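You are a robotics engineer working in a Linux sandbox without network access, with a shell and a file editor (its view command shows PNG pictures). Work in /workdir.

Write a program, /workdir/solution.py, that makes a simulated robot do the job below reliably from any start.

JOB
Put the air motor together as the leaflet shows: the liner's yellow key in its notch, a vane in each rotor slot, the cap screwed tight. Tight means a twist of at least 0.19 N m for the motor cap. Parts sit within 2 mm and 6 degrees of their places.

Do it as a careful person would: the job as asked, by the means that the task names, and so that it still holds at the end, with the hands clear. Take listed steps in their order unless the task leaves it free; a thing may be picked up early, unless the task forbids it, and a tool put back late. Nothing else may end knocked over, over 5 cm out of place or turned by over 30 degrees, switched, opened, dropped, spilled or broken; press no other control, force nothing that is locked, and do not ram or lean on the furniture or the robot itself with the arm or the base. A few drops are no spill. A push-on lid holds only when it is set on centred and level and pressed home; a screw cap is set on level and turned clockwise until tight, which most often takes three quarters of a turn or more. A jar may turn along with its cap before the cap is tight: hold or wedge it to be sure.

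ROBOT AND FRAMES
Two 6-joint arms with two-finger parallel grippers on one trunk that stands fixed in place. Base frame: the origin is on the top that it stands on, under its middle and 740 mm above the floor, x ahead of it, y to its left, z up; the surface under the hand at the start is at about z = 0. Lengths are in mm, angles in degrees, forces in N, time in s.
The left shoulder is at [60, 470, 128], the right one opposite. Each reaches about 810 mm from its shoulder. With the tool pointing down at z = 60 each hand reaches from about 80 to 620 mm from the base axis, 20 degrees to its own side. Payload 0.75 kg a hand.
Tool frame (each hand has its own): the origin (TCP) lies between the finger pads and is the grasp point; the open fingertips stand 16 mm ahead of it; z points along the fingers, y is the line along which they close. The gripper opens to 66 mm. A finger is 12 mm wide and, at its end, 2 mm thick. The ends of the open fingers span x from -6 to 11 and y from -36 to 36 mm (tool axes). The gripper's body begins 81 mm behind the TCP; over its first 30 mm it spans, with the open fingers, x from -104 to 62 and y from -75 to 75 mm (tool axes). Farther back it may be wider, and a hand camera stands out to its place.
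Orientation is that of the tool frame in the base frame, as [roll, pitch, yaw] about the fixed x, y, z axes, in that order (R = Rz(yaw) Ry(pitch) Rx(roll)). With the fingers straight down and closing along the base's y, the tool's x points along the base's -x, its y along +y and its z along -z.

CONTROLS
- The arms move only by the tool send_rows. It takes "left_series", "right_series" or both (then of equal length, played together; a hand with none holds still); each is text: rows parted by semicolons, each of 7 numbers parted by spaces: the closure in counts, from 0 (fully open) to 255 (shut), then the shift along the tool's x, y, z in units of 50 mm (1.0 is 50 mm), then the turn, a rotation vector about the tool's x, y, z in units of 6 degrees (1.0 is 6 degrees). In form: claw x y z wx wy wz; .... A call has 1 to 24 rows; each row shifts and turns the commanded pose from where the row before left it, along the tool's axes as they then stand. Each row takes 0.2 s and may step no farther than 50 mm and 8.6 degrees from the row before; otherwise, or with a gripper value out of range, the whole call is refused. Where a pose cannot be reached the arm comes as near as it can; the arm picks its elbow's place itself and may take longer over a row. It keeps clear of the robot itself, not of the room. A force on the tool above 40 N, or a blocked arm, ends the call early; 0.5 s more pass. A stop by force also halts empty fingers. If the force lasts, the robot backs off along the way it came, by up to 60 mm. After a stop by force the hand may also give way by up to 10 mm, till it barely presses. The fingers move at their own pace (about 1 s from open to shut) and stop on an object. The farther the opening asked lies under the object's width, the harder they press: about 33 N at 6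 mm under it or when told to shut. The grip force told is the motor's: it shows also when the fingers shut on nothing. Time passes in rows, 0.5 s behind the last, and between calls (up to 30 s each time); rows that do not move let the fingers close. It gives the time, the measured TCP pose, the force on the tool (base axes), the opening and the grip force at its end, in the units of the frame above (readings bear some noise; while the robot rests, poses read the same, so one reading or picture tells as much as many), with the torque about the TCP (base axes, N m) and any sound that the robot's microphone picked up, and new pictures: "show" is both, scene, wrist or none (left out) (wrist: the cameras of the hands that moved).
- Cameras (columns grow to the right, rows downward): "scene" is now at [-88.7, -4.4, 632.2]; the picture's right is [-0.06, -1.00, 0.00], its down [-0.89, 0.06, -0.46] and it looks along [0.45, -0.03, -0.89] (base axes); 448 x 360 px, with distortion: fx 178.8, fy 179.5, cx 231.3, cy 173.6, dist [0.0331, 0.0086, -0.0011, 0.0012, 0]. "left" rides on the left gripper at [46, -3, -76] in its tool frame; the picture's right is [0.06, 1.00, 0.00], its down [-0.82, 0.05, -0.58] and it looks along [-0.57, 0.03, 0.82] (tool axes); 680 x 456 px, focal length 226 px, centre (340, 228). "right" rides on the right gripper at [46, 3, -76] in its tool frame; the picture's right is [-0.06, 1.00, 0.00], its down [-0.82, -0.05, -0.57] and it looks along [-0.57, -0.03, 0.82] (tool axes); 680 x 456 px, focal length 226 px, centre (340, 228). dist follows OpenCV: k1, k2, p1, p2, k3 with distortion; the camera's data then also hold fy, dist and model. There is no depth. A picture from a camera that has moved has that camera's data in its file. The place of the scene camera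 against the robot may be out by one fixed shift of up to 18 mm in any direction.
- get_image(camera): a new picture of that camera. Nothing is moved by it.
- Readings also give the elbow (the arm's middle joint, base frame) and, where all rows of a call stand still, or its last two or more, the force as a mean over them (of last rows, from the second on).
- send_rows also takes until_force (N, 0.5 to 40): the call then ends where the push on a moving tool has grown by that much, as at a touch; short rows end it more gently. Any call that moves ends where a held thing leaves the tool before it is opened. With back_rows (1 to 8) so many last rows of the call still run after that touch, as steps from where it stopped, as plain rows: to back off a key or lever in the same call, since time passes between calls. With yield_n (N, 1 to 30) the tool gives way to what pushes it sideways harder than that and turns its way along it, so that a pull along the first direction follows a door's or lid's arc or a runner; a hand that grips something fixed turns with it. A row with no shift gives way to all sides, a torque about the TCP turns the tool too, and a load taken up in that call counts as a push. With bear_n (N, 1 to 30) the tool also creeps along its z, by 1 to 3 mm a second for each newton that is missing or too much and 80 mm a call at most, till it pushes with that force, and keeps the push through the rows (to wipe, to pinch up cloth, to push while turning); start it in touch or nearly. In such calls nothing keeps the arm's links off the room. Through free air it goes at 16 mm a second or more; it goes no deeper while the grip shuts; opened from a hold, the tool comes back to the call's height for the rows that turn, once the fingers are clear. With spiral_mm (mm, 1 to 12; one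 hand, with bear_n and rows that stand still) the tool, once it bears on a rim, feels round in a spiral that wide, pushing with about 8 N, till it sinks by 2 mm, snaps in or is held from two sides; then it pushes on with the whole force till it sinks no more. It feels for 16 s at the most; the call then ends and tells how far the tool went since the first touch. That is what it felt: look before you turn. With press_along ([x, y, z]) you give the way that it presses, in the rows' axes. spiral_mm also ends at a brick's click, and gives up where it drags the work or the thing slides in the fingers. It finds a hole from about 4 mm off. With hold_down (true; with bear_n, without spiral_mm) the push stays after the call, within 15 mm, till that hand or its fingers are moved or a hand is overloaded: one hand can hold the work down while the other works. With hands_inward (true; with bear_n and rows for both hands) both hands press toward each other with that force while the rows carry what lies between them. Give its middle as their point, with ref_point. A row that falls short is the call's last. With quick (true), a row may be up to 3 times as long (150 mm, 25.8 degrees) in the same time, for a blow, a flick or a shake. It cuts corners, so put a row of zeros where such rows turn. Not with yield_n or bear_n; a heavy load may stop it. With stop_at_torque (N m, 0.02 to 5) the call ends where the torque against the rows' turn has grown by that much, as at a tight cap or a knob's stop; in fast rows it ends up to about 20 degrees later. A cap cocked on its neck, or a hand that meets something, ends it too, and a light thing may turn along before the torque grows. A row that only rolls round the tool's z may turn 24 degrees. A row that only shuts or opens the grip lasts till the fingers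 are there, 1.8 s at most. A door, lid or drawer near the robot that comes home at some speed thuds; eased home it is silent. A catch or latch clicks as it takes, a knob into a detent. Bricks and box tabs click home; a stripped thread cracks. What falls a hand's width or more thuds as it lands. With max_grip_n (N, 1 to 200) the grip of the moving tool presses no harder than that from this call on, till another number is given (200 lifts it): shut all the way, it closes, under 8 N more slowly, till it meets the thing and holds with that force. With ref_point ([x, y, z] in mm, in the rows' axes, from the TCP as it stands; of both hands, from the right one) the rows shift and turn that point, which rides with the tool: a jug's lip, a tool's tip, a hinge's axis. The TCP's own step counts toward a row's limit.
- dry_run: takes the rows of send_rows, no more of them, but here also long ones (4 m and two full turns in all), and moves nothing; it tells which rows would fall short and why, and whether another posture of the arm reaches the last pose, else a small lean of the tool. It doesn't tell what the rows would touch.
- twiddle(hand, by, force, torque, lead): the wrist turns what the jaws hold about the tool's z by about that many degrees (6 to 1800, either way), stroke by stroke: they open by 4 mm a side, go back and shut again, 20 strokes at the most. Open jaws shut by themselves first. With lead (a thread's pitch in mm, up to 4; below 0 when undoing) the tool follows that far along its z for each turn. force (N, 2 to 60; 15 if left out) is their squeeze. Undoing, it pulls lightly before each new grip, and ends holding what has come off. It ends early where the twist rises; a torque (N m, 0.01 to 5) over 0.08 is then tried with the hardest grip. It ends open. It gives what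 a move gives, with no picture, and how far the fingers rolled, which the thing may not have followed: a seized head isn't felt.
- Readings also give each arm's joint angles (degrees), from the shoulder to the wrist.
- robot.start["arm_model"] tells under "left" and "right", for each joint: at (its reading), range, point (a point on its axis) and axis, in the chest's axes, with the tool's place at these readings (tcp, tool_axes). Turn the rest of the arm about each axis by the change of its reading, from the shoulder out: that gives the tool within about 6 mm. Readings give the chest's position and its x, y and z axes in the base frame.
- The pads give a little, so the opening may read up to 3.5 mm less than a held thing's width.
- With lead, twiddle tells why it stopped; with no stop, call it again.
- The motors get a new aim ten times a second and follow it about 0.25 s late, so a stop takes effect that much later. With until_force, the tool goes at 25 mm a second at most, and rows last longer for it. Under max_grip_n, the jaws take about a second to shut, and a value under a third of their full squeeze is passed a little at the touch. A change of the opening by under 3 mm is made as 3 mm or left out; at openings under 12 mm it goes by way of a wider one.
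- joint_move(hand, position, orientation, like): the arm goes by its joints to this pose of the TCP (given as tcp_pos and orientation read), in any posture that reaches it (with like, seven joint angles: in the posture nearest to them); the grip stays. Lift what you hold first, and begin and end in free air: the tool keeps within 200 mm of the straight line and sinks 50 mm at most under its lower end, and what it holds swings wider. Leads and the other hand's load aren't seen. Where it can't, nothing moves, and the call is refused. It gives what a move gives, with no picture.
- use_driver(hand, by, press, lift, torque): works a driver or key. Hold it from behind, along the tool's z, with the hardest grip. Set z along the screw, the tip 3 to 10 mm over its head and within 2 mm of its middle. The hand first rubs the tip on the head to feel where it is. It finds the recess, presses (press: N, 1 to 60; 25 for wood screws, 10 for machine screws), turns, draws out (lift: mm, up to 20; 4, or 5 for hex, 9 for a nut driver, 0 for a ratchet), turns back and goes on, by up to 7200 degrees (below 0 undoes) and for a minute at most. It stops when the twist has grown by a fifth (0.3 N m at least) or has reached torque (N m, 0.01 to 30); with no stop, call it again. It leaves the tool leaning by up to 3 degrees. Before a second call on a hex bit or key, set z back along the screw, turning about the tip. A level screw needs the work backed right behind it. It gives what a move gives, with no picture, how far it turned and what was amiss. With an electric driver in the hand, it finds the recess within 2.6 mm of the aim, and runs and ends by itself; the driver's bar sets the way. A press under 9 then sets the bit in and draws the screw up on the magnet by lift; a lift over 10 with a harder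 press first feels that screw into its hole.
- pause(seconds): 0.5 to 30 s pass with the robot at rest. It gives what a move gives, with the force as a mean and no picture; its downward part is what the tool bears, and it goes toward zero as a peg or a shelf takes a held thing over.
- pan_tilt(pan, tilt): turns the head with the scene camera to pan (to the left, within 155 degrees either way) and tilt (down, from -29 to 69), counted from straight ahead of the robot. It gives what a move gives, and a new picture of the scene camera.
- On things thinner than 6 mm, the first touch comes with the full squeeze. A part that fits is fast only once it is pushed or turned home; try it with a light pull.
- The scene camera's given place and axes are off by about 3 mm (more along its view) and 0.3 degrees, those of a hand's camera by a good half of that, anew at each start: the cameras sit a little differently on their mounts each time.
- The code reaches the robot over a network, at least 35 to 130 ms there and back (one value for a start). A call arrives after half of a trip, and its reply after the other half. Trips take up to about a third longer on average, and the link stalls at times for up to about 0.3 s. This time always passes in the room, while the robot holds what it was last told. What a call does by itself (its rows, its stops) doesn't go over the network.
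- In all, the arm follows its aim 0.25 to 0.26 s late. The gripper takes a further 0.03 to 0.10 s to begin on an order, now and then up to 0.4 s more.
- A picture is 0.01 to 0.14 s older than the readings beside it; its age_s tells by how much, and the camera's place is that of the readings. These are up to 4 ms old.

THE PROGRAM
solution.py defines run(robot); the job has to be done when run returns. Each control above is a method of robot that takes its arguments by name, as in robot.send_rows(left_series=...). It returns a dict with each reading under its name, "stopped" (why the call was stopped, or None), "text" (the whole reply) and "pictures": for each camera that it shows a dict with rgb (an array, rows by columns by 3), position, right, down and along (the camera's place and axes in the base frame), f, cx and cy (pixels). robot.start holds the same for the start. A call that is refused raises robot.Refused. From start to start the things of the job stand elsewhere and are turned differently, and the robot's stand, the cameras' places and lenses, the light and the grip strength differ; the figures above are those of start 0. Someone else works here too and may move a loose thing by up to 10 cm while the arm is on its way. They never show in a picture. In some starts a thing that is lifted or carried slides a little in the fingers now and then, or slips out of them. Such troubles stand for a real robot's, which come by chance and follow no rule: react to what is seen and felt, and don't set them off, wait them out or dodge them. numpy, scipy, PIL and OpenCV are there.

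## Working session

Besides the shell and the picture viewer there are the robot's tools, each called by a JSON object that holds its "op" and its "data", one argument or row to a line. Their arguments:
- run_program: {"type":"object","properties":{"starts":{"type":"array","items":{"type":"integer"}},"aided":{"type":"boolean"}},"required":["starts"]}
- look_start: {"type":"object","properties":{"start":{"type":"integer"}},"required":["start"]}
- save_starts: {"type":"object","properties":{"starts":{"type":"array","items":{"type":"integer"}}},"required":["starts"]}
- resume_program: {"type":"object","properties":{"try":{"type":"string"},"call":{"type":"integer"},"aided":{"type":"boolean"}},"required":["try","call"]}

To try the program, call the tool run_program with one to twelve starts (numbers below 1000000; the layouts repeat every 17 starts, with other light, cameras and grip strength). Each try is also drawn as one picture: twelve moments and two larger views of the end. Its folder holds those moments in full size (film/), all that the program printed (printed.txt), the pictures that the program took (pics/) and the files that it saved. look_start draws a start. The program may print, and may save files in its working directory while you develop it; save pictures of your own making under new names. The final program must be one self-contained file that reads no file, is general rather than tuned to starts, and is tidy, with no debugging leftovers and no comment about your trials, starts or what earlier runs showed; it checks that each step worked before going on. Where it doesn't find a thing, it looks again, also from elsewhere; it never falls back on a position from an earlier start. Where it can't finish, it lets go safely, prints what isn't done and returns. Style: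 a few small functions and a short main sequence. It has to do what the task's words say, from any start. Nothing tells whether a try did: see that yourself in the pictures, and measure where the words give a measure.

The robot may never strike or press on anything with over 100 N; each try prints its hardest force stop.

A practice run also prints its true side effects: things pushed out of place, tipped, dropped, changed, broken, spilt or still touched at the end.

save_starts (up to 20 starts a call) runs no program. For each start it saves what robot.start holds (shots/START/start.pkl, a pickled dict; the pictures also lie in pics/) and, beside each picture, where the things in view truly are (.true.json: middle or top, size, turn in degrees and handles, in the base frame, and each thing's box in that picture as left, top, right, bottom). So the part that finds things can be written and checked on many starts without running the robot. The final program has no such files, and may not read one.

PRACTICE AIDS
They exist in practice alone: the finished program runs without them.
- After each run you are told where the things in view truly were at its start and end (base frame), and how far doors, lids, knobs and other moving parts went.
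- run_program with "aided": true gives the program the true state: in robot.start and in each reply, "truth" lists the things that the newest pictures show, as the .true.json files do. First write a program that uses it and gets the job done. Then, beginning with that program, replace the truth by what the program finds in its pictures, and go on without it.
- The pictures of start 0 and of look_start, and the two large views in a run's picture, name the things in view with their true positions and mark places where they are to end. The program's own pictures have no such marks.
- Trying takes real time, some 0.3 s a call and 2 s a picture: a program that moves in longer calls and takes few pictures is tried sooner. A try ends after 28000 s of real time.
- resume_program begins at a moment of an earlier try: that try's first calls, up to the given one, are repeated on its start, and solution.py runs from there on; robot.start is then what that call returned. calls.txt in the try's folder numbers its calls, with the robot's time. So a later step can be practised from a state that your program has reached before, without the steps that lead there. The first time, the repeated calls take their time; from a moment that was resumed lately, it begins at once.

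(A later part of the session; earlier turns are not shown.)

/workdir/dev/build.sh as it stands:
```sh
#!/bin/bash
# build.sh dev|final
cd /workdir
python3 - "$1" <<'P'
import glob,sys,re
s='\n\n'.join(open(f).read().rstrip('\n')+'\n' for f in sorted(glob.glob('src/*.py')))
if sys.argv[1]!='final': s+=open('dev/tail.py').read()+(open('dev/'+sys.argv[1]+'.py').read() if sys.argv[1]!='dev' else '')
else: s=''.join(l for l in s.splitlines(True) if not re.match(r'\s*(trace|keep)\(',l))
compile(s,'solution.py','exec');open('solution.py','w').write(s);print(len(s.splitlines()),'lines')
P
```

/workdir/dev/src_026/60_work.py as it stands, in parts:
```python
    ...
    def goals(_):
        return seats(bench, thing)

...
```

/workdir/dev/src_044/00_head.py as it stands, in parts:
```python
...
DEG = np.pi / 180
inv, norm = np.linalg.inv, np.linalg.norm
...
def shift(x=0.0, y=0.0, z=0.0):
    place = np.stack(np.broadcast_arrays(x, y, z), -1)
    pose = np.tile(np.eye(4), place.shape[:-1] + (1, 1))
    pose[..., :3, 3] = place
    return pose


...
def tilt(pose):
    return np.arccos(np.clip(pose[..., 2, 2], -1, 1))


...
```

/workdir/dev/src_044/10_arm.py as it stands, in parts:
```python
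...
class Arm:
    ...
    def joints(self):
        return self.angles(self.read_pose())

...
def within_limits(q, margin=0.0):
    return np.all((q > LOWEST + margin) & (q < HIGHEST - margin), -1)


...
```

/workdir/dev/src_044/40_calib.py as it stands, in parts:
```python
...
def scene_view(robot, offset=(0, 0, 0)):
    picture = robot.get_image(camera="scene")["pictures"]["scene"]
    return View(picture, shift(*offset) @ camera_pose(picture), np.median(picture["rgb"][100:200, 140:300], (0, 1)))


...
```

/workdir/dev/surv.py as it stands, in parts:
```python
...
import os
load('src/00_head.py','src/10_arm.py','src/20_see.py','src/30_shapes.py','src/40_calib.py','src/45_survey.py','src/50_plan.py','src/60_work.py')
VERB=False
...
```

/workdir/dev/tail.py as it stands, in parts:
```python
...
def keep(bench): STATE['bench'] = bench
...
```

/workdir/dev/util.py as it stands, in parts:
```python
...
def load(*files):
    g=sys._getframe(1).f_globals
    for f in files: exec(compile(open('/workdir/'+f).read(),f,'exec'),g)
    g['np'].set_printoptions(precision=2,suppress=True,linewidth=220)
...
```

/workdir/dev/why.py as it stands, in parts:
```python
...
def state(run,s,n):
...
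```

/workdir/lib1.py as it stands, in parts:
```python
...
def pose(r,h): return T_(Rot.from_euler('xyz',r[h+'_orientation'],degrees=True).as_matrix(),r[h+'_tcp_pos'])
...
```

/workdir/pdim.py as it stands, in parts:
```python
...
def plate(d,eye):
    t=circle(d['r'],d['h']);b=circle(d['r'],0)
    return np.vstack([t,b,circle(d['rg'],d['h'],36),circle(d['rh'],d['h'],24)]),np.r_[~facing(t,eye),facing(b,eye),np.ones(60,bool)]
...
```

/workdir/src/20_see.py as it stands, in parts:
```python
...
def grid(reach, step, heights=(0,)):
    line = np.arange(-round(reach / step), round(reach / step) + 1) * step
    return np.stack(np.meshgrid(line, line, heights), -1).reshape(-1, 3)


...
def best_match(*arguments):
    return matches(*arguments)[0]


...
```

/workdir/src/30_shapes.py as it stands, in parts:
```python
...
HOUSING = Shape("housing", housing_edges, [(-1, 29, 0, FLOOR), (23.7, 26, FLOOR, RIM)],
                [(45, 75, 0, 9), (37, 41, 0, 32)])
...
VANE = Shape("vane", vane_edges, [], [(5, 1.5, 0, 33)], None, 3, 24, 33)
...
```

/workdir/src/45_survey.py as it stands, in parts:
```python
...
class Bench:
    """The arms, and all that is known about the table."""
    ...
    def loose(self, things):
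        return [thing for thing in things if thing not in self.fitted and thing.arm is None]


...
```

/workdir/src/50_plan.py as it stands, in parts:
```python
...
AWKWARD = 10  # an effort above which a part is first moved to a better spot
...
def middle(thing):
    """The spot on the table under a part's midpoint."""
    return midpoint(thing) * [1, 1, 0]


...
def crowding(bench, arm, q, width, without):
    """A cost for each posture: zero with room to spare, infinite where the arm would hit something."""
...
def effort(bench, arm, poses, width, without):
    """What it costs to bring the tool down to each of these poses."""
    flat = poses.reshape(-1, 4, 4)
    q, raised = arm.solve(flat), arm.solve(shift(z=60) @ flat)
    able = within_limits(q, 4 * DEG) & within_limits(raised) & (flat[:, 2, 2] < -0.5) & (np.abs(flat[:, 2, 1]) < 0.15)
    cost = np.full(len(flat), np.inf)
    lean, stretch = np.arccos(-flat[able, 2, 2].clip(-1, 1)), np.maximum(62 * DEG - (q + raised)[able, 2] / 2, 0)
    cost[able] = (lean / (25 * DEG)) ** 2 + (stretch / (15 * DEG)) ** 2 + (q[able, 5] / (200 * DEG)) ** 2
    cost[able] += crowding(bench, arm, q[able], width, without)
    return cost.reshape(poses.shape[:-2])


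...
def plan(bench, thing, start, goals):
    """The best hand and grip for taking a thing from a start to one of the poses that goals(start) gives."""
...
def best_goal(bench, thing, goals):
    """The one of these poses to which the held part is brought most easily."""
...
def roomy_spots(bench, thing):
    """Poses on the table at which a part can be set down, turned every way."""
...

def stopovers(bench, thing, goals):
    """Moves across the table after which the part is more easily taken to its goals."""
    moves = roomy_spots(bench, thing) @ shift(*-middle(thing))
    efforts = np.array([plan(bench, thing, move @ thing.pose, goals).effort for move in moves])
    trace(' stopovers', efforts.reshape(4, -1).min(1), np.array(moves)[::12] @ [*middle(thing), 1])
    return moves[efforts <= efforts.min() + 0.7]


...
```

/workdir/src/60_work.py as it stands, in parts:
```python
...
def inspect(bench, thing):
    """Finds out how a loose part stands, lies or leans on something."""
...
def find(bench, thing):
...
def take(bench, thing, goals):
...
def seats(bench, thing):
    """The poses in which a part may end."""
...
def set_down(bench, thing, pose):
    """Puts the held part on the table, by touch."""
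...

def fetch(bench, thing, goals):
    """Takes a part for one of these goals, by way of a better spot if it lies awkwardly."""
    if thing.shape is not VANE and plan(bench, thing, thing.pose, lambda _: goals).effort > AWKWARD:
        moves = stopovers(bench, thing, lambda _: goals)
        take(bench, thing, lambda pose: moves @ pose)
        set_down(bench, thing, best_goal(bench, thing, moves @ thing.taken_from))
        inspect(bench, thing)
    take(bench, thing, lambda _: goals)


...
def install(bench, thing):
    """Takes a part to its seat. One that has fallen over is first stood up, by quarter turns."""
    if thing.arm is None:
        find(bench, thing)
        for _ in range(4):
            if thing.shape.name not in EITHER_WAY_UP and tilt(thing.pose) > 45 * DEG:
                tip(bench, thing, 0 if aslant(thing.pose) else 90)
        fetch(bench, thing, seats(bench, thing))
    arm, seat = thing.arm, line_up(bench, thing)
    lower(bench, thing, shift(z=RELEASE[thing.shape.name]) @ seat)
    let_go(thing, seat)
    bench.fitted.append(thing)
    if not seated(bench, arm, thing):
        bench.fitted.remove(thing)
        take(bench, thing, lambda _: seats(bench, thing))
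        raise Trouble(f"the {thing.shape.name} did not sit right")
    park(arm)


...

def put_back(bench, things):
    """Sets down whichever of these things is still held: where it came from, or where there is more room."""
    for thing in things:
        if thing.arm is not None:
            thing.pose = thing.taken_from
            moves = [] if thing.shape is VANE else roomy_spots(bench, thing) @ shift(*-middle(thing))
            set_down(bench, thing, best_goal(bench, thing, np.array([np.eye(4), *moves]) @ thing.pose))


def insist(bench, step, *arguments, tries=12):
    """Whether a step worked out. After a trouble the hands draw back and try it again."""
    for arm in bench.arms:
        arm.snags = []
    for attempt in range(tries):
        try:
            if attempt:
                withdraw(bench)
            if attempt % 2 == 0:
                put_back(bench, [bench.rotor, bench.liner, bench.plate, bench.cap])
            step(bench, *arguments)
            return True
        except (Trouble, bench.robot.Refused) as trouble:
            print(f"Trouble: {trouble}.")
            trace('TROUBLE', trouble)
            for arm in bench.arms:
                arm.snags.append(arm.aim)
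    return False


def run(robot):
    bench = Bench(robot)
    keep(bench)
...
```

```bash
cd /workdir; sed -n 370,403p runs/045_start243/trace.txt | cut -c1-200 | grep -v other; python3 dev/why.py 045 243 493; python3 dev/why.py 045 243 834; python3 dev/show.py 045 243 493 536 621 834
```

```text
441    ease [ -0.2    0.06 -13.2 ] push 0.0 [1.4, -1.9, 3.6]
442    ease [ -0.66   0.57 -11.39] push 2.7 [1.1, -4.0, 4.3]
443    ease [-0.5  -0.17 -7.  ] push 2.8 [0.0, -2.0, 3.6]
444    ease [-0.39  0.41 -2.19] push 2.4 [0.2, -3.0, 3.6]
445    ease [-0.28 -0.45 -0.47] push 2.2 [0.3, -3.4, 3.6]
446   grip 45.1 32.8 [ 0.69  0.1   0.18  0.4   0.1  -0.25]
453    slack 7 [ 0.84 -2.56  4.9  -0.49 -0.04  0.03]
454    lift [ 1.38 -1.26 24.69  0.21 -0.07  0.25]
455   held end plate 0.92 [-0.01  0.06 -0.34  0.13  0.49 -0.12] w 45.1 T[181, -73, 30] y-18 t0
457 TROUBLE the left arm was stopped (left hand): the held thing left the tool; the commanded pose is now the measured one
478 still cap 0.9
478 pick_out end plate 0.73 [16.  62.  22.7] 90 90
478 still vane block 0.95
478 vanes [0.06 0.05 0.04 0.05 0.04 0.09]
482   around 0 
487   around -110 
492   around 110 
492    fits [0.7  0.67 0.4  0.4  0.19 0.28] [112, 94, -50, -50, -168, -108]
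493   inspect end plate [0.7] 112 [ 0.32 -0.58  0.92  0.58  0.05 13.11] tilt 89 T[16, 62, 23] y-167 t90
493  stopovers [7.05 7.09 7.08 7.28] [[ 236. -216.    0.    1.]
 [ 344. -368.    0.    1.]
 [ 132. -156.    0.    1.]
 [ 332.  344.    0.    1.]]
493 TROUBLE no hand can get at the end plate
end plate 
 [[-0.   -0.97 -0.23 16.32]
 [ 0.01 -0.23  0.97 61.42]
 [-1.   -0.    0.01 23.62]
 [ 0.    0.    0.    1.  ]] 
mid [15.19 66.29 23.67]
left attitude 44 reach 33 free fingers 0 body 6 limb 17 all 0 fingers hit {'mast': 17, 'cap': 24} clutter 0
right attitude 44 reach 10 free fingers 0 body 0 limb 0 all 0 fingers hit {'mast': 9, 'cap': 5} clutter 0
stopover inf None None 0.14862513542175293
end plate 
 [[-0.   -0.97 -0.23 16.43]
 [ 0.01 -0.23  0.97 61.51]
 [-1.   -0.    0.01 23.41]
 [ 0.    0.    0.    1.  ]] 
mid [15.29 66.38 23.45]
left attitude 44 reach 33 free fingers 0 body 6 limb 17 all 0 fingers hit {'mast': 17, 'cap': 24} clutter 0
right attitude 44 reach 10 free fingers 0 body 0 limb 0 all 0 fingers hit {'mast': 9, 'cap': 6} clutter 0
stopover inf None None 0.14401650428771973
```

View /workdir/view/a.png

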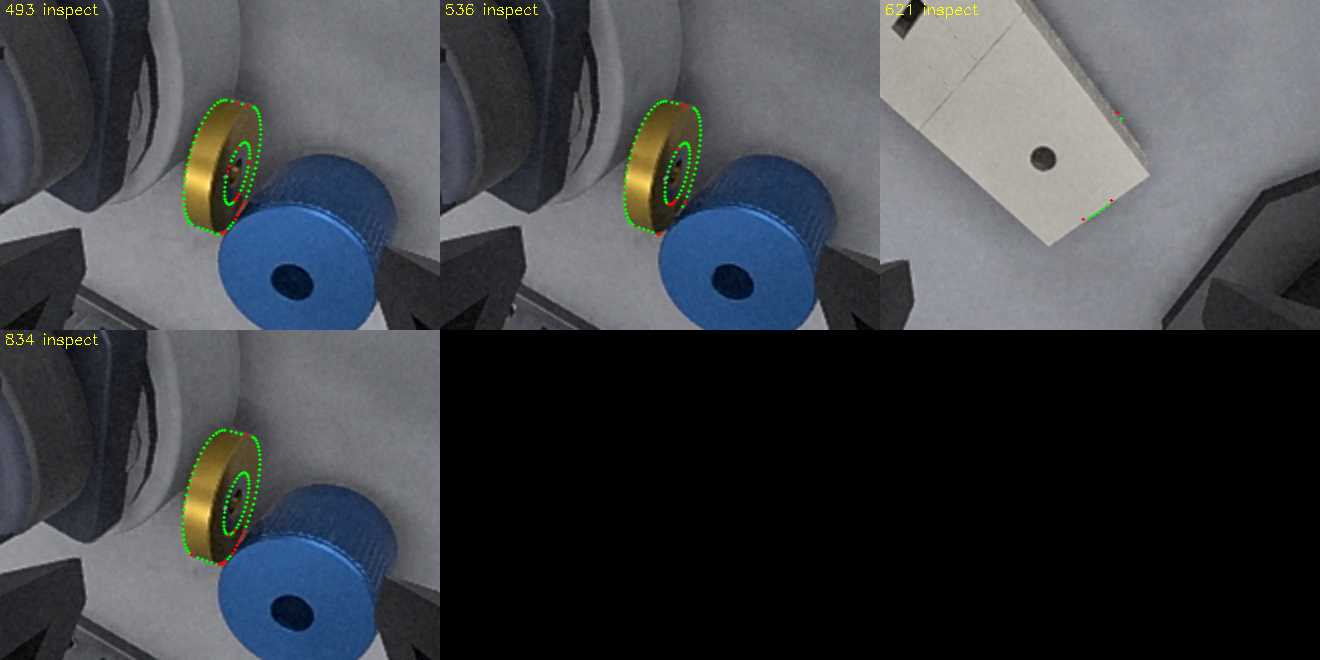

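```bash
cd /workdir; cat > dev/w2.py <<'P'
from why import *
B,th=state('045','243',493)
mv=roomy_spots(B,th)@shift(*-middle(th))
mc=roomy_spots(B,B.cap)@shift(*-middle(B.cap));p=plan(B,B.cap,B.cap.pose,lambda q:mc@q);print('cap',p.effort,p.arm and p.arm.side)
B.cap.pose=None
p=plan(B,th,th.pose,lambda q:mv@q);print('plate without cap',p.effort,p.arm and p.arm.side,p.width)
p=plan(B,th,th.pose,lambda q:seats(B,th));print('plate direct',p.effort,p.arm and p.arm.side,p.width)
P
python3 dev/w2.py
```

```text
cap 1.16521423416353 left
plate without cap 3.8587978315481064 left 45.4
plate direct 8.057362215745295 left 45.4
```

```bash
cd /workdir; python3 - <<'P'
import re
def sub(f,a,b):
    s=open(f).read();assert s.count(a)==1,(f,a);open(f,'w').write(s.replace(a,b))
sub('src/50_plan.py','''    able = within_limits(q, 4 * DEG) & within_limits(raised) & (flat[:, 2, 2] < -0.5) & (np.abs(flat[:, 2, 1]) < 0.15)
    cost = np.full(len(flat), np.inf)
    lean, stretch = np.arccos(-flat[able, 2, 2].clip(-1, 1)), np.maximum(62 * DEG - (q + raised)[able, 2] / 2, 0)
    cost[able] = (lean / (25 * DEG)) ** 2 + (stretch / (15 * DEG)) ** 2 + (q[able, 5] / (200 * DEG)) ** 2
    cost[able] += crowding(bench, arm, q[able], width, without)
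    return cost.reshape(poses.shape[:-2])
''','''    lean, skew, stretch = np.pi - tilt(flat), np.abs(flat[:, 2, 1]), np.maximum(62 * DEG - (q + raised)[:, 2] / 2, 0)
    able, safe = (within_limits(q, spare) & within_limits(raised, spare - 3 * DEG) & (lean + spare < 63 * DEG)
                  & (skew + spare < 12.6 * DEG) for spare in (1 * DEG, 4 * DEG))
    cost = (lean / (25 * DEG)) ** 2 + (stretch / (15 * DEG)) ** 2 + (q[:, 5] / (200 * DEG)) ** 2 + 8 * ~safe
    cost[able] += crowding(bench, arm, q[able], width, without)
    return np.where(able, cost, np.inf).reshape(poses.shape[:-2])
''')
sub('src/50_plan.py','''def stopovers(bench, thing, goals):
    """Moves across the table after which the part is more easily taken to its goals."""
    moves = roomy_spots(bench, thing) @ shift(*-middle(thing))
''','''def roomy_moves(bench, thing):
    return roomy_spots(bench, thing) @ shift(*-middle(thing))


def stopovers(bench, thing, goals):
    """Moves across the table after which the part is more easily taken to its goals."""
    moves = roomy_moves(bench, thing)
''')
sub('src/60_work.py','''def fetch(bench, thing, goals):
    """Takes a part for one of these goals, by way of a better spot if it lies awkwardly."""
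    if thing.shape is not VANE and plan(bench, thing, thing.pose, lambda _: goals).effort > AWKWARD:
        moves = stopovers(bench, thing, lambda _: goals)
        take(bench, thing, lambda pose: moves @ pose)
        set_down(bench, thing, best_goal(bench, thing, moves @ thing.taken_from))
        inspect(bench, thing)
    take(bench, thing, lambda _: goals)
''','''def put_back(bench, things):
    """Sets down whichever of these things is still held: where it came from, or where there is more room."""
    for thing in things:
        if thing.arm is not None:
            thing.pose = thing.taken_from
            moves = [np.eye(4)] if thing.shape is VANE else [np.eye(4), *roomy_moves(bench, thing)]
            set_down(bench, thing, best_goal(bench, thing, np.array(moves) @ thing.pose))


def relocate(bench, thing, moves):
    take(bench, thing, lambda pose: moves @ pose)
    set_down(bench, thing, best_goal(bench, thing, moves @ thing.taken_from))


def make_room(bench, thing):
    """Moves other parts away from one that no hand can get at."""
    for other in bench.loose([bench.cap, bench.plate, bench.liner]):
        near = other is not thing and other.pose is not None and norm(middle(other) - middle(thing)) < 100
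        if near and np.isinf(plan(bench, thing, thing.pose, lambda pose: pose[None]).effort):
            inspect(bench, other)
            relocate(bench, other, roomy_moves(bench, other))
            find(bench, thing)


def fetch(bench, thing, goals):
    """Takes a part for one of these goals, by way of a better spot if it lies awkwardly."""
    if thing.shape is not VANE and plan(bench, thing, thing.pose, lambda _: goals).effort > AWKWARD:
        relocate(bench, thing, stopovers(bench, thing, lambda _: goals))
        inspect(bench, thing)
    take(bench, thing, lambda _: goals)
''')
sub('src/60_work.py','''def put_back(bench, things):
    """Sets down whichever of these things is still held: where it came from, or where there is more room."""
    for thing in things:
        if thing.arm is not None:
            thing.pose = thing.taken_from
            moves = [] if thing.shape is VANE else roomy_spots(bench, thing) @ shift(*-middle(thing))
            set_down(bench, thing, best_goal(bench, thing, np.array([np.eye(4), *moves]) @ thing.pose))


''','')
sub('src/60_work.py','''    if thing.arm is None:
        find(bench, thing)
        for _ in range(4):''','''    put_back(bench, [other for other in bench.parts if other is not thing])
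    if thing.arm is None:
        find(bench, thing)
        make_room(bench, thing)
        for _ in range(4):''')
P
cat > dev/res.py <<'P'


# ---- resume from a logged state (development only)
def _run(robot):
    start, log, H, cal = pickle.load(open('/workdir/runs/045_start243/log.pkl', 'rb'))
    now = robot.start; robot.start = start
    bench = Bench(robot); keep(bench)
    for A, c in zip(bench.arms, cal):
        A.bias, A.mount = c; A.reading = now; A.aim = A.joints()
    e = [e for e in log if e[5] <= 493 and e[1] == 'inspect'][-1]; vanes = list(bench.vanes)
    for k, p in e[4]:
        t = vanes.pop(0) if k == 'vane' else {t.shape.name: t for t in (bench.mast, bench.wall, bench.housing, bench.block, *bench.parts)}[k]; t.pose = p
    bench.fitted = bench.parts[:6]; bench.plate.pose = None; bench.scene_offset = np.zeros(3)
    bench.scene_offset = (H - best_match(HOUSING, [H], grid(30, 2), [scene_view(robot)], 1.0)[1])[:3, 3]
    for step in [(install, bench.plate), (install, bench.cap), (screw_tight, bench.cap), (withdraw,)]:
        print(step[0].__name__, insist(bench, *step))
P
python3 dev/w243.py 2>&1 | head -3; sed -n 476,480p runs/045_start243/calls.txt; dev/build.sh res
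```

```text
share 0.6370860927152318 tilt 90.3862829210647 [289.89 173.35  15.77]
plan 8.545297473356921 left 34 lean 40.386282921064726
0 q [-80.34   1.7  131.26  83.76  24.18  69.58] lim True True lean 50 level 0.0 crowd 1.0
476 575.3 s send_rows
477 577.0 s joint_move
478 577.1 s get_image
479 579.9 s send_rows
480 582.4 s joint_move
1521 lines
```

{"op": "resume_program", "data": {
  "try": "045_start243",
  "call": 477,
  "aided": true
}}

```text
start 243: the program ran to its end; ended at 1001 s after 342 calls; force stops 0; side effects: none; picture: runs/046_start243/film.png
truly, at the start (base frame, mm): slotted rotor middle [279.0, 244.0, 27.0], turned -103.0 degrees; rotor vane middle [193.0, 219.0, 21.0], turned 14.0 degrees; rotor vane middle [202.0, 184.0, 21.0], turned 14.0 degrees; rotor vane middle [211.0, 149.0, 21.0], turned 14.0 degrees; cylinder liner middle [196.0, -361.0, 17.0], turned -84.0 degrees; brass end plate middle [179.0, -71.0, 5.0], turned -18.0 degrees; motor cap middle [30.0, 103.0, 22.0], turned 80.0 degrees; torch middle [565.0, -420.0, 22.0], turned -105.0 degrees; vane block middle [189.0, 235.0, 8.0], turned -76.0 degrees; masking tape middle [565.0, -820.0, 13.0], turned -90.0 degrees
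truly, at the end (base frame, mm): slotted rotor middle [195.0, 50.0, 79.0], turned -122.0 degrees; brass end plate middle [195.0, 51.0, 101.0], turned 86.0 degrees; motor cap middle [195.0, 50.0, 89.0], turned -56.0 degrees; vane block middle [189.0, 237.0, 8.0], turned -76.0 degrees; torch middle [565.0, -420.0, 22.0], turned -105.0 degrees; notebook middle [525.0, 530.0, 7.0], turned -84.0 degrees
install True
install True
screw_tight True
withdraw True
```

```bash
cd /workdir; grep -v -E "ease|other|slack|lift" runs/046_start243/trace.txt | cut -c1-150 | head -40; dev/build.sh fall
```

```text
20 still cap 0.9
20 pick_out end plate 0.73 [16.  62.  22.7] 90 90
20 still vane block 0.94
20 vanes [ 0.04  0.05  0.08  0.05 -0.    0.09]
24   around 0 
29   around -110 
34   around 110 
34    fits [0.69 0.68 0.4  0.4  0.19 0.33] [104, 100, -54, -54, -166, -88]
35   inspect end plate [0.69] 104 [ 0.48 -0.58  0.9   0.3   0.03 13.59] tilt 90 T[16, 62, 23] y-167 t90
41   around 0 
46   around -110 
51   around 110 
51    fits [0.9  0.89 0.89 0.19 0.13 0.12 0.89] [343, 258, 258, -172, -244, -246, 258]
52   inspect cap [0.9] 343 [  -0.49   -0.61  -42.55    0.04 -179.94   -0.09] tilt 0 T[29, 104, 22] y79 t0
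52  plan cap 1.01 left lean -5 q [ -90.73    6.81  118.35   -7.91   51.71 -152.98]
58   sight cap 0.83 [-0.4   0.29 -0.12  0.1  -0.07 -0.05] T[29, 104, 22] y79 t0
58  plan cap 0.8 left lean -5 q [ -90.84    6.85  118.31   -7.82   51.81 -153.1 ]
66   sight cap 0.78 [-0.16 -0.32  0.22  0.06 -0.07 -0.05] T[29, 104, 22] y79 t0
66   above [ 0.   -0.65 -0.42 -0.29 -0.19  0.01]
72   grip 58.0 32.6 [ 0.97  0.54  0.03  0.13 -0.1   0.23]
80   held cap 0.82 [-0.01  0.14  0.24 -0.03 -0.15 -0.03] w 58.0 T[28, 104, 50] y79 t0
106 in place [0.88 0.62 0.95]
110   around 0 
115   around -110 
120   around 110 
120    fits [0.75 0.75 0.75 0.75 0.27 0.33] [161, 161, 163, 163, -147, -108]
121   inspect end plate [0.75] 163 [ 0.17 -0.13 -0.07 -0.33 -0.07 -0.53] tilt 90 T[16, 62, 23] y-167 t90
121  plan end plate 8.14 left lean -45 q [-105.13    6.32  139.29  102.37   23.94   47.12]
127   sight end plate 0.72 [-1.74 -0.28 -0.45  0.19  0.04 -0.2 ] T[16, 62, 23] y-167 t90
127  plan end plate 8.11 left lean -45 q [-105.31    6.43  139.09  101.78   23.78   47.69]
134   sight end plate 0.97 [ 0.41 -0.14 -0.18  0.24  0.05  0.01] T[16, 62, 23] y-167 t90
134   above [ 0.25  0.22 -0.44 -0.08  0.02  0.2 ]
143   grip 45.0 33.0 [ 0.53  0.6   0.54 -0.22 -0.02 -0.2 ]
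149   held end plate 0.93 [ 0.04  0.18  0.16 -0.04  0.09  0.47] w 45.0 T[17, 62, 46] y-166 t90
154   held end plate 0.97 [-0.46  0.07  2.   -0.03 -2.35  0.29] w 45.0 T[189, 50, 152] y86 t2
154   housing 0.9 [-0.52 -0.6   0.67 -0.    0.    0.04]
161   held end plate 0.97 [ 0.02  0.04  0.12  0.   -0.24 -0.05] w 45.0 T[194, 50, 114] y86 t1
161   gate [ 0.16 -0.11 -0.66 -0.09 -0.12 -0.09] q [-75.34  -3.56 123.51  28.21  23.82 -46.79]
174   housing 0.89 [-0.04  0.22  0.18 -0.    0.    0.04]
174  done end plate 0.96 height -0.5 T[195, 51, 101] y86 t0
1522 lines
```

{"op": "run_program", "data": {
  "starts": [255,256,257,258,259,260,261,262],
  "aided": true
}}

```text
start 255: the program ran to its end; ended at 1149 s after 1031 calls; force stops 0; side effects: none; picture: runs/047_start255/film.png
truly, at the start (base frame, mm): slotted rotor middle [211.0, 37.0, 27.0], turned -149.0 degrees; rotor vane middle [266.0, 253.0, 21.0], turned -17.0 degrees; rotor vane middle [256.0, 219.0, 21.0], turned -17.0 degrees; rotor vane middle [246.0, 184.0, 21.0], turned -17.0 degrees; rotor vane middle [235.0, 150.0, 21.0], turned -17.0 degrees; cylinder liner middle [414.0, -102.0, 17.0], turned 23.0 degrees; brass end plate middle [405.0, -232.0, 5.0], turned 168.0 degrees; motor cap middle [252.0, -175.0, 22.0], turned 152.0 degrees; vane block middle [261.0, 234.0, 8.0], turned -107.0 degrees; leaflet middle [602.0, -15.0, 133.0], turned -88.0 degrees
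truly, at the end (base frame, mm): motor cap middle [345.0, -50.0, 89.0], turned 158.0 degrees; vane block middle [263.0, 235.0, 8.0], turned -106.0 degrees; notebook middle [675.0, 430.0, 7.0], turned -84.0 degrees
Trouble: the rotor is not where it was.
Trouble: SAB dropped.
Trouble: SAB dropped.
Trouble: SAB dropped.
Trouble: SAB dropped.
The air motor is together and its cap is tight.

start 256: the program ran to its end; ended at 1134 s after 973 calls; force stops 0; side effects: none; picture: runs/047_start256/film.png
truly, at the start (base frame, mm): slotted rotor middle [151.0, 203.0, 27.0], turned -105.0 degrees; rotor vane middle [255.0, 269.0, 21.0], turned 11.0 degrees; rotor vane middle [261.0, 234.0, 21.0], turned 11.0 degrees; rotor vane middle [268.0, 199.0, 21.0], turned 11.0 degrees; rotor vane middle [275.0, 163.0, 21.0], turned 11.0 degrees; cylinder liner middle [277.0, -75.0, 17.0], turned 13.0 degrees; brass end plate middle [327.0, -176.0, 5.0], turned 75.0 degrees; motor cap middle [426.0, -55.0, 22.0], turned 71.0 degrees; vane block middle [258.0, 250.0, 8.0], turned -79.0 degrees; leaflet middle [654.0, 153.0, 133.0], turned -90.0 degrees
truly, at the end (base frame, mm): motor cap middle [345.0, 50.0, 89.0], turned 108.0 degrees; vane block middle [261.0, 248.0, 8.0], turned -78.0 degrees
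Trouble: SAB dropped.
Trouble: the rotor is not where it was.
Trouble: SAB dropped.
Trouble: SAB dropped.
Trouble: SAB dropped.
The air motor is together and its cap is tight.

start 257: the program ran to its end; ended at 1136 s after 962 calls; force stops 0; side effects: none; picture: runs/047_start257/film.png
truly, at the start (base frame, mm): slotted rotor middle [443.0, -28.0, 27.0], turned -49.0 degrees; rotor vane middle [391.0, 139.0, 21.0], turned 29.0 degrees; rotor vane middle [409.0, 107.0, 21.0], turned 29.0 degrees; rotor vane middle [426.0, 76.0, 21.0], turned 29.0 degrees; rotor vane middle [444.0, 44.0, 21.0], turned 29.0 degrees; cylinder liner middle [172.0, -275.0, 17.0], turned 147.0 degrees; brass end plate middle [372.0, -284.0, 5.0], turned -154.0 degrees; motor cap middle [271.0, -120.0, 22.0], turned -136.0 degrees; vane block middle [401.0, 121.0, 8.0], turned -61.0 degrees; leaflet middle [635.0, -113.0, 133.0], turned -89.0 degrees
truly, at the end (base frame, mm): motor cap middle [295.0, 0.0, 89.0], turned -133.0 degrees; vane block middle [402.0, 121.0, 8.0], turned -61.0 degrees; notebook middle [625.0, 480.0, 7.0], turned -84.0 degrees; torch middle [665.0, -470.0, 22.0], turned -105.0 degrees
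Trouble: SAB dropped.
Trouble: SAB dropped.
Trouble: SAB dropped.
Trouble: SAB dropped.
The air motor is together and its cap is tight.

start 258: the program ran to its end; ended at 1306 s after 1154 calls; force stops 0; side effects: none; picture: runs/047_start258/film.png
truly, at the start (base frame, mm): slotted rotor middle [165.0, 287.0, 27.0], turned -98.0 degrees; rotor vane middle [274.0, 266.0, 21.0], turned -4.0 degrees; rotor vane middle [271.0, 230.0, 21.0], turned -4.0 degrees; rotor vane middle [268.0, 194.0, 21.0], turned -4.0 degrees; rotor vane middle [265.0, 158.0, 21.0], turned -4.0 degrees; cylinder liner middle [423.0, 28.0, 17.0], turned 101.0 degrees; brass end plate middle [424.0, -190.0, 5.0], turned 179.0 degrees; motor cap middle [132.0, -346.0, 22.0], turned 150.0 degrees; vane block middle [272.0, 246.0, 8.0], turned -94.0 degrees; torch middle [665.0, -470.0, 22.0], turned -105.0 degrees; leaflet middle [635.0, 95.0, 133.0], turned -86.0 degrees
truly, at the end (base frame, mm): motor cap middle [295.0, 0.0, 89.0], turned 62.0 degrees; vane block middle [274.0, 246.0, 8.0], turned -93.0 degrees; notebook middle [625.0, 480.0, 7.0], turned -84.0 degrees; torch middle [665.0, -470.0, 22.0], turned -105.0 degrees
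Trouble: SAB dropped.
Trouble: the left arm was stopped in row 5 (left hand): the held thing left the tool; the commanded pose is now the measured one.
Trouble: SAB dropped.
Trouble: SAB dropped.
The air motor is together and its cap is tight.

start 259: the program ran to its end; ended at 777 s after 483 calls; force stops 2, the hardest at 40 N; side effects: none; picture: runs/047_start259/film.png
truly, at the start (base frame, mm): slotted rotor middle [244.0, -9.0, 27.0], turned -23.0 degrees; rotor vane middle [283.0, 151.0, 21.0], turned -28.0 degrees; rotor vane middle [266.0, 119.0, 21.0], turned -28.0 degrees; rotor vane middle [249.0, 88.0, 21.0], turned -28.0 degrees; rotor vane middle [232.0, 56.0, 21.0], turned -28.0 degrees; cylinder liner middle [305.0, -244.0, 17.0], turned -145.0 degrees; brass end plate middle [372.0, -40.0, 5.0], turned 87.0 degrees; motor cap middle [85.0, -75.0, 22.0], turned 102.0 degrees; vane block middle [273.0, 133.0, 8.0], turned -118.0 degrees; leaflet middle [538.0, 8.0, 133.0], turned -84.0 degrees; notebook middle [525.0, 380.0, 7.0], turned -84.0 degrees
truly, at the end (base frame, mm): slotted rotor middle [194.0, -102.0, 85.0], turned -25.0 degrees; rotor vane middle [266.0, 119.0, 21.0], turned -28.0 degrees; cylinder liner middle [305.0, -244.0, 17.0], turned -145.0 degrees; brass end plate middle [372.0, -40.0, 5.0], turned 87.0 degrees; motor cap middle [85.0, -75.0, 22.0], turned 102.0 degrees; notebook middle [525.0, 380.0, 7.0], turned -84.0 degrees; vane block middle [273.0, 133.0, 8.0], turned -118.0 degrees; torch middle [565.0, -570.0, 22.0], turned -105.0 degrees
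Trouble: SAB dropped.
Trouble: the rotor is not where it was.
Trouble: the rotor is not where it was.
Trouble: no hand can get at the rotor.
Trouble: the rotor is not where it was.
Trouble: the left arm was stopped (left hand): the force on the tool passed its limit at 40 N (the readings are from after the stop); the commanded pose is now the measured one.
Trouble: the left arm was stopped (left hand): the force on the tool passed its limit at 40 N (the readings are from after the stop); the commanded pose is now the measured one.
Trouble: the rotor was not found.
Trouble: the rotor was not found.
Trouble: the rotor was not found.
Trouble: the rotor was not found.
Trouble: the rotor was not found.
Not done: fit the rotor, fit the liner, fit the vane, fit the vane, fit the vane, fit the vane, fit the end plate, fit the cap, screw the cap tight, draw the hands back.

start 260: the program ran to its end; ended at 1325 s after 1138 calls; force stops 0; side effects: none; picture: runs/047_start260/film.png
truly, at the start (base frame, mm): slotted rotor middle [279.0, 244.0, 27.0], turned -103.0 degrees; rotor vane middle [193.0, 219.0, 21.0], turned 14.0 degrees; rotor vane middle [202.0, 184.0, 21.0], turned 14.0 degrees; rotor vane middle [211.0, 149.0, 21.0], turned 14.0 degrees; cylinder liner middle [196.0, -361.0, 17.0], turned -84.0 degrees; brass end plate middle [179.0, -71.0, 5.0], turned -18.0 degrees; motor cap middle [30.0, 103.0, 22.0], turned 80.0 degrees; torch middle [565.0, -420.0, 22.0], turned -105.0 degrees; vane block middle [189.0, 235.0, 8.0], turned -76.0 degrees; notebook middle [525.0, 530.0, 7.0], turned -84.0 degrees; masking tape middle [565.0, -820.0, 13.0], turned -90.0 degrees
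truly, at the end (base frame, mm): slotted rotor middle [195.0, 50.0, 79.0], turned -121.0 degrees; brass end plate middle [196.0, 50.0, 101.0], turned -20.0 degrees; motor cap middle [195.0, 50.0, 89.0], turned -57.0 degrees; vane block middle [193.0, 235.0, 8.0], turned -78.0 degrees; torch middle [565.0, -420.0, 22.0], turned -105.0 degrees; notebook middle [525.0, 530.0, 7.0], turned -84.0 degrees
Trouble: SAB dropped.
Trouble: SAB dropped.
Trouble: the right arm was stopped in row 5 (right hand): the held thing left the tool; the commanded pose is now the measured one.
Trouble: the right arm was stopped (right hand): the held thing left the tool; the commanded pose is now the measured one.
Trouble: SAB dropped.
Trouble: SAB dropped.
The air motor is together and its cap is tight.

start 261: the program ran to its end; ended at 1138 s after 964 calls; force stops 0; side effects: none; picture: runs/047_start261/film.png
truly, at the start (base frame, mm): slotted rotor middle [199.0, 95.0, 27.0], turned 108.0 degrees; rotor vane middle [293.0, 258.0, 21.0], turned 34.0 degrees; rotor vane middle [313.0, 228.0, 21.0], turned 34.0 degrees; rotor vane middle [333.0, 198.0, 21.0], turned 34.0 degrees; rotor vane middle [353.0, 168.0, 21.0], turned 34.0 degrees; cylinder liner middle [276.0, 62.0, 17.0], turned 50.0 degrees; brass end plate middle [173.0, -191.0, 5.0], turned 0.0 degrees; motor cap middle [185.0, -286.0, 22.0], turned 93.0 degrees; leaflet middle [503.0, -124.0, 133.0], turned -93.0 degrees; vane block middle [305.0, 241.0, 8.0], turned -56.0 degrees
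truly, at the end (base frame, mm): motor cap middle [295.0, -50.0, 89.0], turned 98.0 degrees; vane block middle [307.0, 239.0, 8.0], turned -56.0 degrees; leaflet middle [503.0, -124.0, 133.0], turned -93.0 degrees; notebook middle [625.0, 430.0, 7.0], turned -84.0 degrees; torch middle [665.0, -520.0, 22.0], turned -105.0 degrees
Trouble: SAB dropped.
Trouble: SAB dropped.
Trouble: the vane does not go in.
Trouble: SAB dropped.
Trouble: SAB dropped.
The air motor is together and its cap is tight.

start 262: the program ran to its end; ended at 1225 s after 1077 calls; force stops 0; side effects: none; picture: runs/047_start262/film.png
truly, at the start (base frame, mm): slotted rotor middle [404.0, 225.0, 27.0], turned 55.0 degrees; rotor vane middle [233.0, 177.0, 21.0], turned 9.0 degrees; rotor vane middle [239.0, 142.0, 21.0], turned 9.0 degrees; rotor vane middle [245.0, 106.0, 21.0], turned 9.0 degrees; rotor vane middle [250.0, 70.0, 21.0], turned 9.0 degrees; cylinder liner middle [384.0, -173.0, 17.0], turned 119.0 degrees; brass end plate middle [306.0, -349.0, 5.0], turned 13.0 degrees; motor cap middle [264.0, -50.0, 22.0], turned -98.0 degrees; vane block middle [237.0, 157.0, 8.0], turned -81.0 degrees; leaflet middle [623.0, -127.0, 133.0], turned -73.0 degrees
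truly, at the end (base frame, mm): motor cap middle [345.0, -50.0, 89.0], turned -112.0 degrees; vane block middle [239.0, 155.0, 8.0], turned -81.0 degrees
Trouble: SAB dropped.
Trouble: the rotor is not where it was.
Trouble: the rotor is not where it was.
Trouble: the rotor is not where it was.
Trouble: SAB dropped.
Trouble: SAB dropped.
Trouble: SAB dropped.
The air motor is together and its cap is tight.
```

```bash
cd /workdir; grep -v -E "ease|other|slack|lift|around|^[0-9]+ +\[" runs/047_start259/trace.txt | cut -c1-170 | head -90
```

```text
50 pick_out cap 0.84 [ 84. -75.   0.] 0 0
50 pick_out end plate 0.9 [370. -40.   0.] 0 0
50 pick_out vane block 0.67 [275. 133.   0.] 152 0
50 pick_out liner 0.86 [ 307. -247.    0.] -150 0
50 pick_out rotor 0.44 [243.  -9.   0.] 70 0
50 vanes [0.02 0.03 0.69 0.65 0.59 0.55]
62    fits [0.86 0.86 0.86 0.86 0.28 0.26] [525, 525, 521, 527, -293, -309]
63   inspect rotor [0.86] 527 [ 1.19 -0.89 -0.14 -0.16 -0.13 -2.87] tilt 0 T[244, -9, 27] y-23 t0
63  plan rotor 0.5 right lean 0 q [68.67 33.92 75.6  -0.58 69.93 -0.75]
68   sight rotor 0.79 [ 0.15  0.16  0.21 -0.01 -0.06 -0.17] T[244, -9, 27] y-23 t0
68  plan rotor 0.13 right lean 0 q [68.69 33.93 75.52 -0.64 69.98 -0.54]
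76   sight rotor 0.85 [-0.17 -0.05  0.28 -0.07  0.   -0.2 ] T[244, -9, 27] y-23 t0
76   above [ 0.38  0.53  1.08  0.41 -0.3  -0.18]
82   grip 33.5 32.8 [-0.62 -0.25 -0.89 -0.41  0.3   0.16]
91   held rotor 0.72 [ 0.05 -0.6   0.3   0.79  0.   -0.15] w 33.5 T[244, -7, 53] y-22 t1
95 SABDROP rotor 0.78 T[244, -2, 27] y-21 t0
95 TROUBLE SAB dropped
115 still cap 0.94
115 still end plate 0.96
115 still vane block 0.88
115 still liner 0.87
115 pick_out rotor 0.54 [244.  -3.   0.] 70 0
115 vanes [0.02 0.02 0.68 0.68 0.66 0.64]
127    fits [0.85 0.85 0.85 0.85 0.29 0.31] [513, 513, 513, 507, -304, -276]
128   inspect rotor [0.85] 513 [ 0.63 -0.2   0.06 -0.15 -0.06 -1.25] tilt 0 T[244, -2, 27] y-21 t0
128  plan rotor 0.5 right lean 0 q [68.88 35.18 73.32 -0.5  70.96 -2.19]
133   sight rotor 0.75 [ 0.06  0.15  0.05  0.01 -0.04 -0.37] T[244, -2, 27] y-21 t0
133  plan rotor 0.13 right lean 0 q [68.89 35.19 73.29 -0.53 70.95 -1.8 ]
141   sight rotor 0.78 [ 0.12 -0.3   0.18 -0.05 -0.05 -0.31] T[244, -2, 27] y-21 t0
141   above [-0.26 -0.23 -0.41  0.68 -0.23 -0.16]
147   grip 33.1 33.5 [ 0.11  0.41 -0.02 -0.4   0.13  0.14]
158   held rotor 0.74 [-0.11 -0.18  0.12  0.08  0.06 -0.47] w 33.1 T[245, -1, 57] y-21 t0
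162   held rotor 0.59 [-13.65  -0.06   6.17  -0.11 -16.12  -0.18] w 33.1 T[200, -113, 129] y-24 t2
162   housing 0.64 [-0.08  0.32 -0.16  0.   -0.   -0.02]
170   held rotor 0.56 [-0.1   0.1  -0.42  0.02 -0.34  0.35] w 33.1 T[192, -105, 95] y-24 t17
170   gate [ 0.61  0.54 -0.07  0.47  0.16  0.24] q [69.95 22.08 83.02  0.68 91.39  2.65]
175   WIGGLE T[193, -102, 88] y-24 t20
179   held rotor 0.38 [ 0.39 -0.13  1.07  0.    1.12  0.73] w 33.1 T[194, -103, 85] y-25 t36
188   housing 0.7 [ 0.23 -0.23  0.63 -0.   -0.   -0.06]
188   rotor 0.22 [ 0.28  0.34  0.02 -0.01  0.   -6.72]
188  done rotor 0.2 height 11.5 T[194, -102, 85] y-25 t37
188  plan rotor 0.27 right lean 0 q [70.39 11.06 98.97 -0.39 69.31  2.83]
193   sight rotor 0.43 [ 3.17  6.05  0.55  0.    0.09 -2.21] T[194, -102, 85] y-25 t37
193  plan rotor 0.13 right lean 0 q [70.19 12.24 97.19 -0.3  69.94  4.82]
201   sight rotor 0.38 [-0.41 -0.35  0.7  -0.14 -0.14  0.61] T[194, -102, 85] y-25 t37
201 TROUBLE the rotor is not where it was
230 still cap 0.93
230 still end plate 0.96
230 still vane block 0.89
230 still liner 0.86
230 pick_out rotor 0.04 [  71.   -649.39    1.83] 141 36
230 vanes [0.02 0.01 0.73 0.66 0.63 0.6 ]
242    fits [0.04 0.03 0.06 0.08 0.04 0.07] [-668, -623, -619, -545, -650, -555]
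242    fits [0.07 0.09 0.08 0.09 0.07 0.04] [-602, -603, -613, -556, -589, -666]
243   inspect rotor [0.08] -545 [-18.01  24.22  -0.09   2.7    8.35  -3.68] tilt 34 T[194, -102, 85] y-25 t37
243 TROUBLE the rotor is not where it was
270 still cap 0.91
270 still end plate 0.96
270 still vane block 0.88
270 still liner 0.86
270 pick_out rotor 0.08 [618.14 427.02   1.83] 33 36
270 vanes [0.01 0.02 0.67 0.66 0.61 0.59]
274    fits [0.16 0.05 0.11 0.16 0.18 0.1 ] [-154, -147, -128, -158, -166, -142]
274    fits [0.41 0.34 0.16 0.35 0.34 0.37] [-31, -61, -116, -57, -61, -51]
275   inspect rotor [0.41] -31 [-3.01 12.52 13.6  35.08 40.45 22.02] tilt 72 T[194, -102, 85] y-25 t37
275  stopovers [4.64 4.65 4.7  4.74] [[ 420. -396.    0.    1.]
 [ 132.  220.    0.    1.]
 [ 296.  356.    0.    1.]
 [ 516. -324.    0.    1.]]
275 TROUBLE no hand can get at the rotor
304 still cap 0.92
304 still end plate 0.96
304 still vane block 0.88
304 still liner 0.87
304 pick_out rotor 0.06 [ 610.  -210.5   17. ] 180 90
304 vanes [0.02 0.01 0.66 0.67 0.62 0.65]
313    fits [0.16 0.17 0.18 0.2  0.07 0.18] [-289, -287, -329, -308, -421, -304]
313    fits [0.16 0.15 0.16 0.16 0.15 0.18] [-327, -312, -331, -325, -296, -298]
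314   inspect rotor [0.17] -287 [ 45.11  -2.64   0.42  25.99 -35.99  68.15] tilt 90 T[194, -102, 85] y-25 t37
314 TROUBLE the rotor is not where it was
350 still cap 0.93
350 still end plate 0.95
350 still vane block 0.89
350 still liner 0.86
350 pick_out rotor 0.14 [633.  188.5  17. ] 180 90
350 vanes [0.03 0.01 0.69 0.69 0.66 0.64]
353 TROUBLE the left arm was stopped (left hand): the force on the tool passed its limit at 40 N (the readings are from after the stop); the commanded pose is now the mea
377 still cap 0.92
377 still end plate 0.95
377 still vane block 0.89
```

```bash
cd /workdir; cat dev/show.py; python3 dev/show.py 047 259 158 162 170 179 188 201
```

```text
from util import *
load('src/00_head.py','src/10_arm.py','src/20_see.py','src/30_shapes.py')
SH={s.name:s for s in (MAST,HOUSING,BLOCK,ROTOR,LINER,VANE,PLATE,CAP)}
def views(run,s):
    start,log,H,cal=pickle.load(open(f'runs/{run}_start{s}/log.pkl','rb'))
    arms={}
    for k,side in enumerate(('left','right')):
        A=arms[side]=Arm(Fake(start),side);A.bias=cal[k][0];A.mount=cal[k][1]
    out=[]
    for e in log:
        if e[0]=='scene':
            p=e[1]
            if p['rgb'].ndim<3: p['rgb']=cv2.imdecode(p['rgb'],1)
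            v=View(p,shift(*(e[2] if len(e)>2 and int(run)>22 else (0,0,0)))@camera_pose(p),np.median(p['rgb'][100:200,140:300],(0,1)));v.rgb=p['rgb'];v.name='scene';v.t=None;v.truth=[];v.n=e[-1] if int(run)>22 else 0
        else:
            A=arms[e[0]];A.reading=A.reading|e[2];p=e[2]['pictures'][A.side]
            if p['rgb'].ndim<3: p['rgb']=cv2.imdecode(p['rgb'],1)
            v=View(p,A.camera(),A.white);v.rgb=p['rgb'];v.name=e[1];v.t=e[3] if len(e)>3 else None;v.truth=e[2].get('truth',[]);v.tool=A.tool();v.side=A.side;v.width=A.width()
            if len(e)>5: v.things=[(SH[n],q) for n,q in e[4] if n in SH];v.n=e[5];v.items=[(SH.get(n,VANE),q) for n,q in e[3]]
            for sg in (1,-1): v.cover(carry(A.tool(),finger_outline(A.width(),sg)),3)
        v.start=s;out.append(v)
    return H,out
if __name__=='__main__':   # show.py run start n n n ...
    H,V=views(sys.argv[1],sys.argv[2]);ns=[int(a) for a in sys.argv[3:]];ims=[]
    for v in V:
        if v.n in ns:
            if getattr(v,'items',None): ims.append(draw(v,[(s,p,[t for t in v.things if norm(t[1]-p)>8]) for s,p in v.items],box=(220,165),scale=2,label=f'{v.n} {v.name}'))
            else: ims.append(cv2.resize(v.rgb[...,::-1],(440,330),interpolation=cv2.INTER_AREA))
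    cv2.imwrite('view/a.png',tile(ims,min(3,len(ims))))
```

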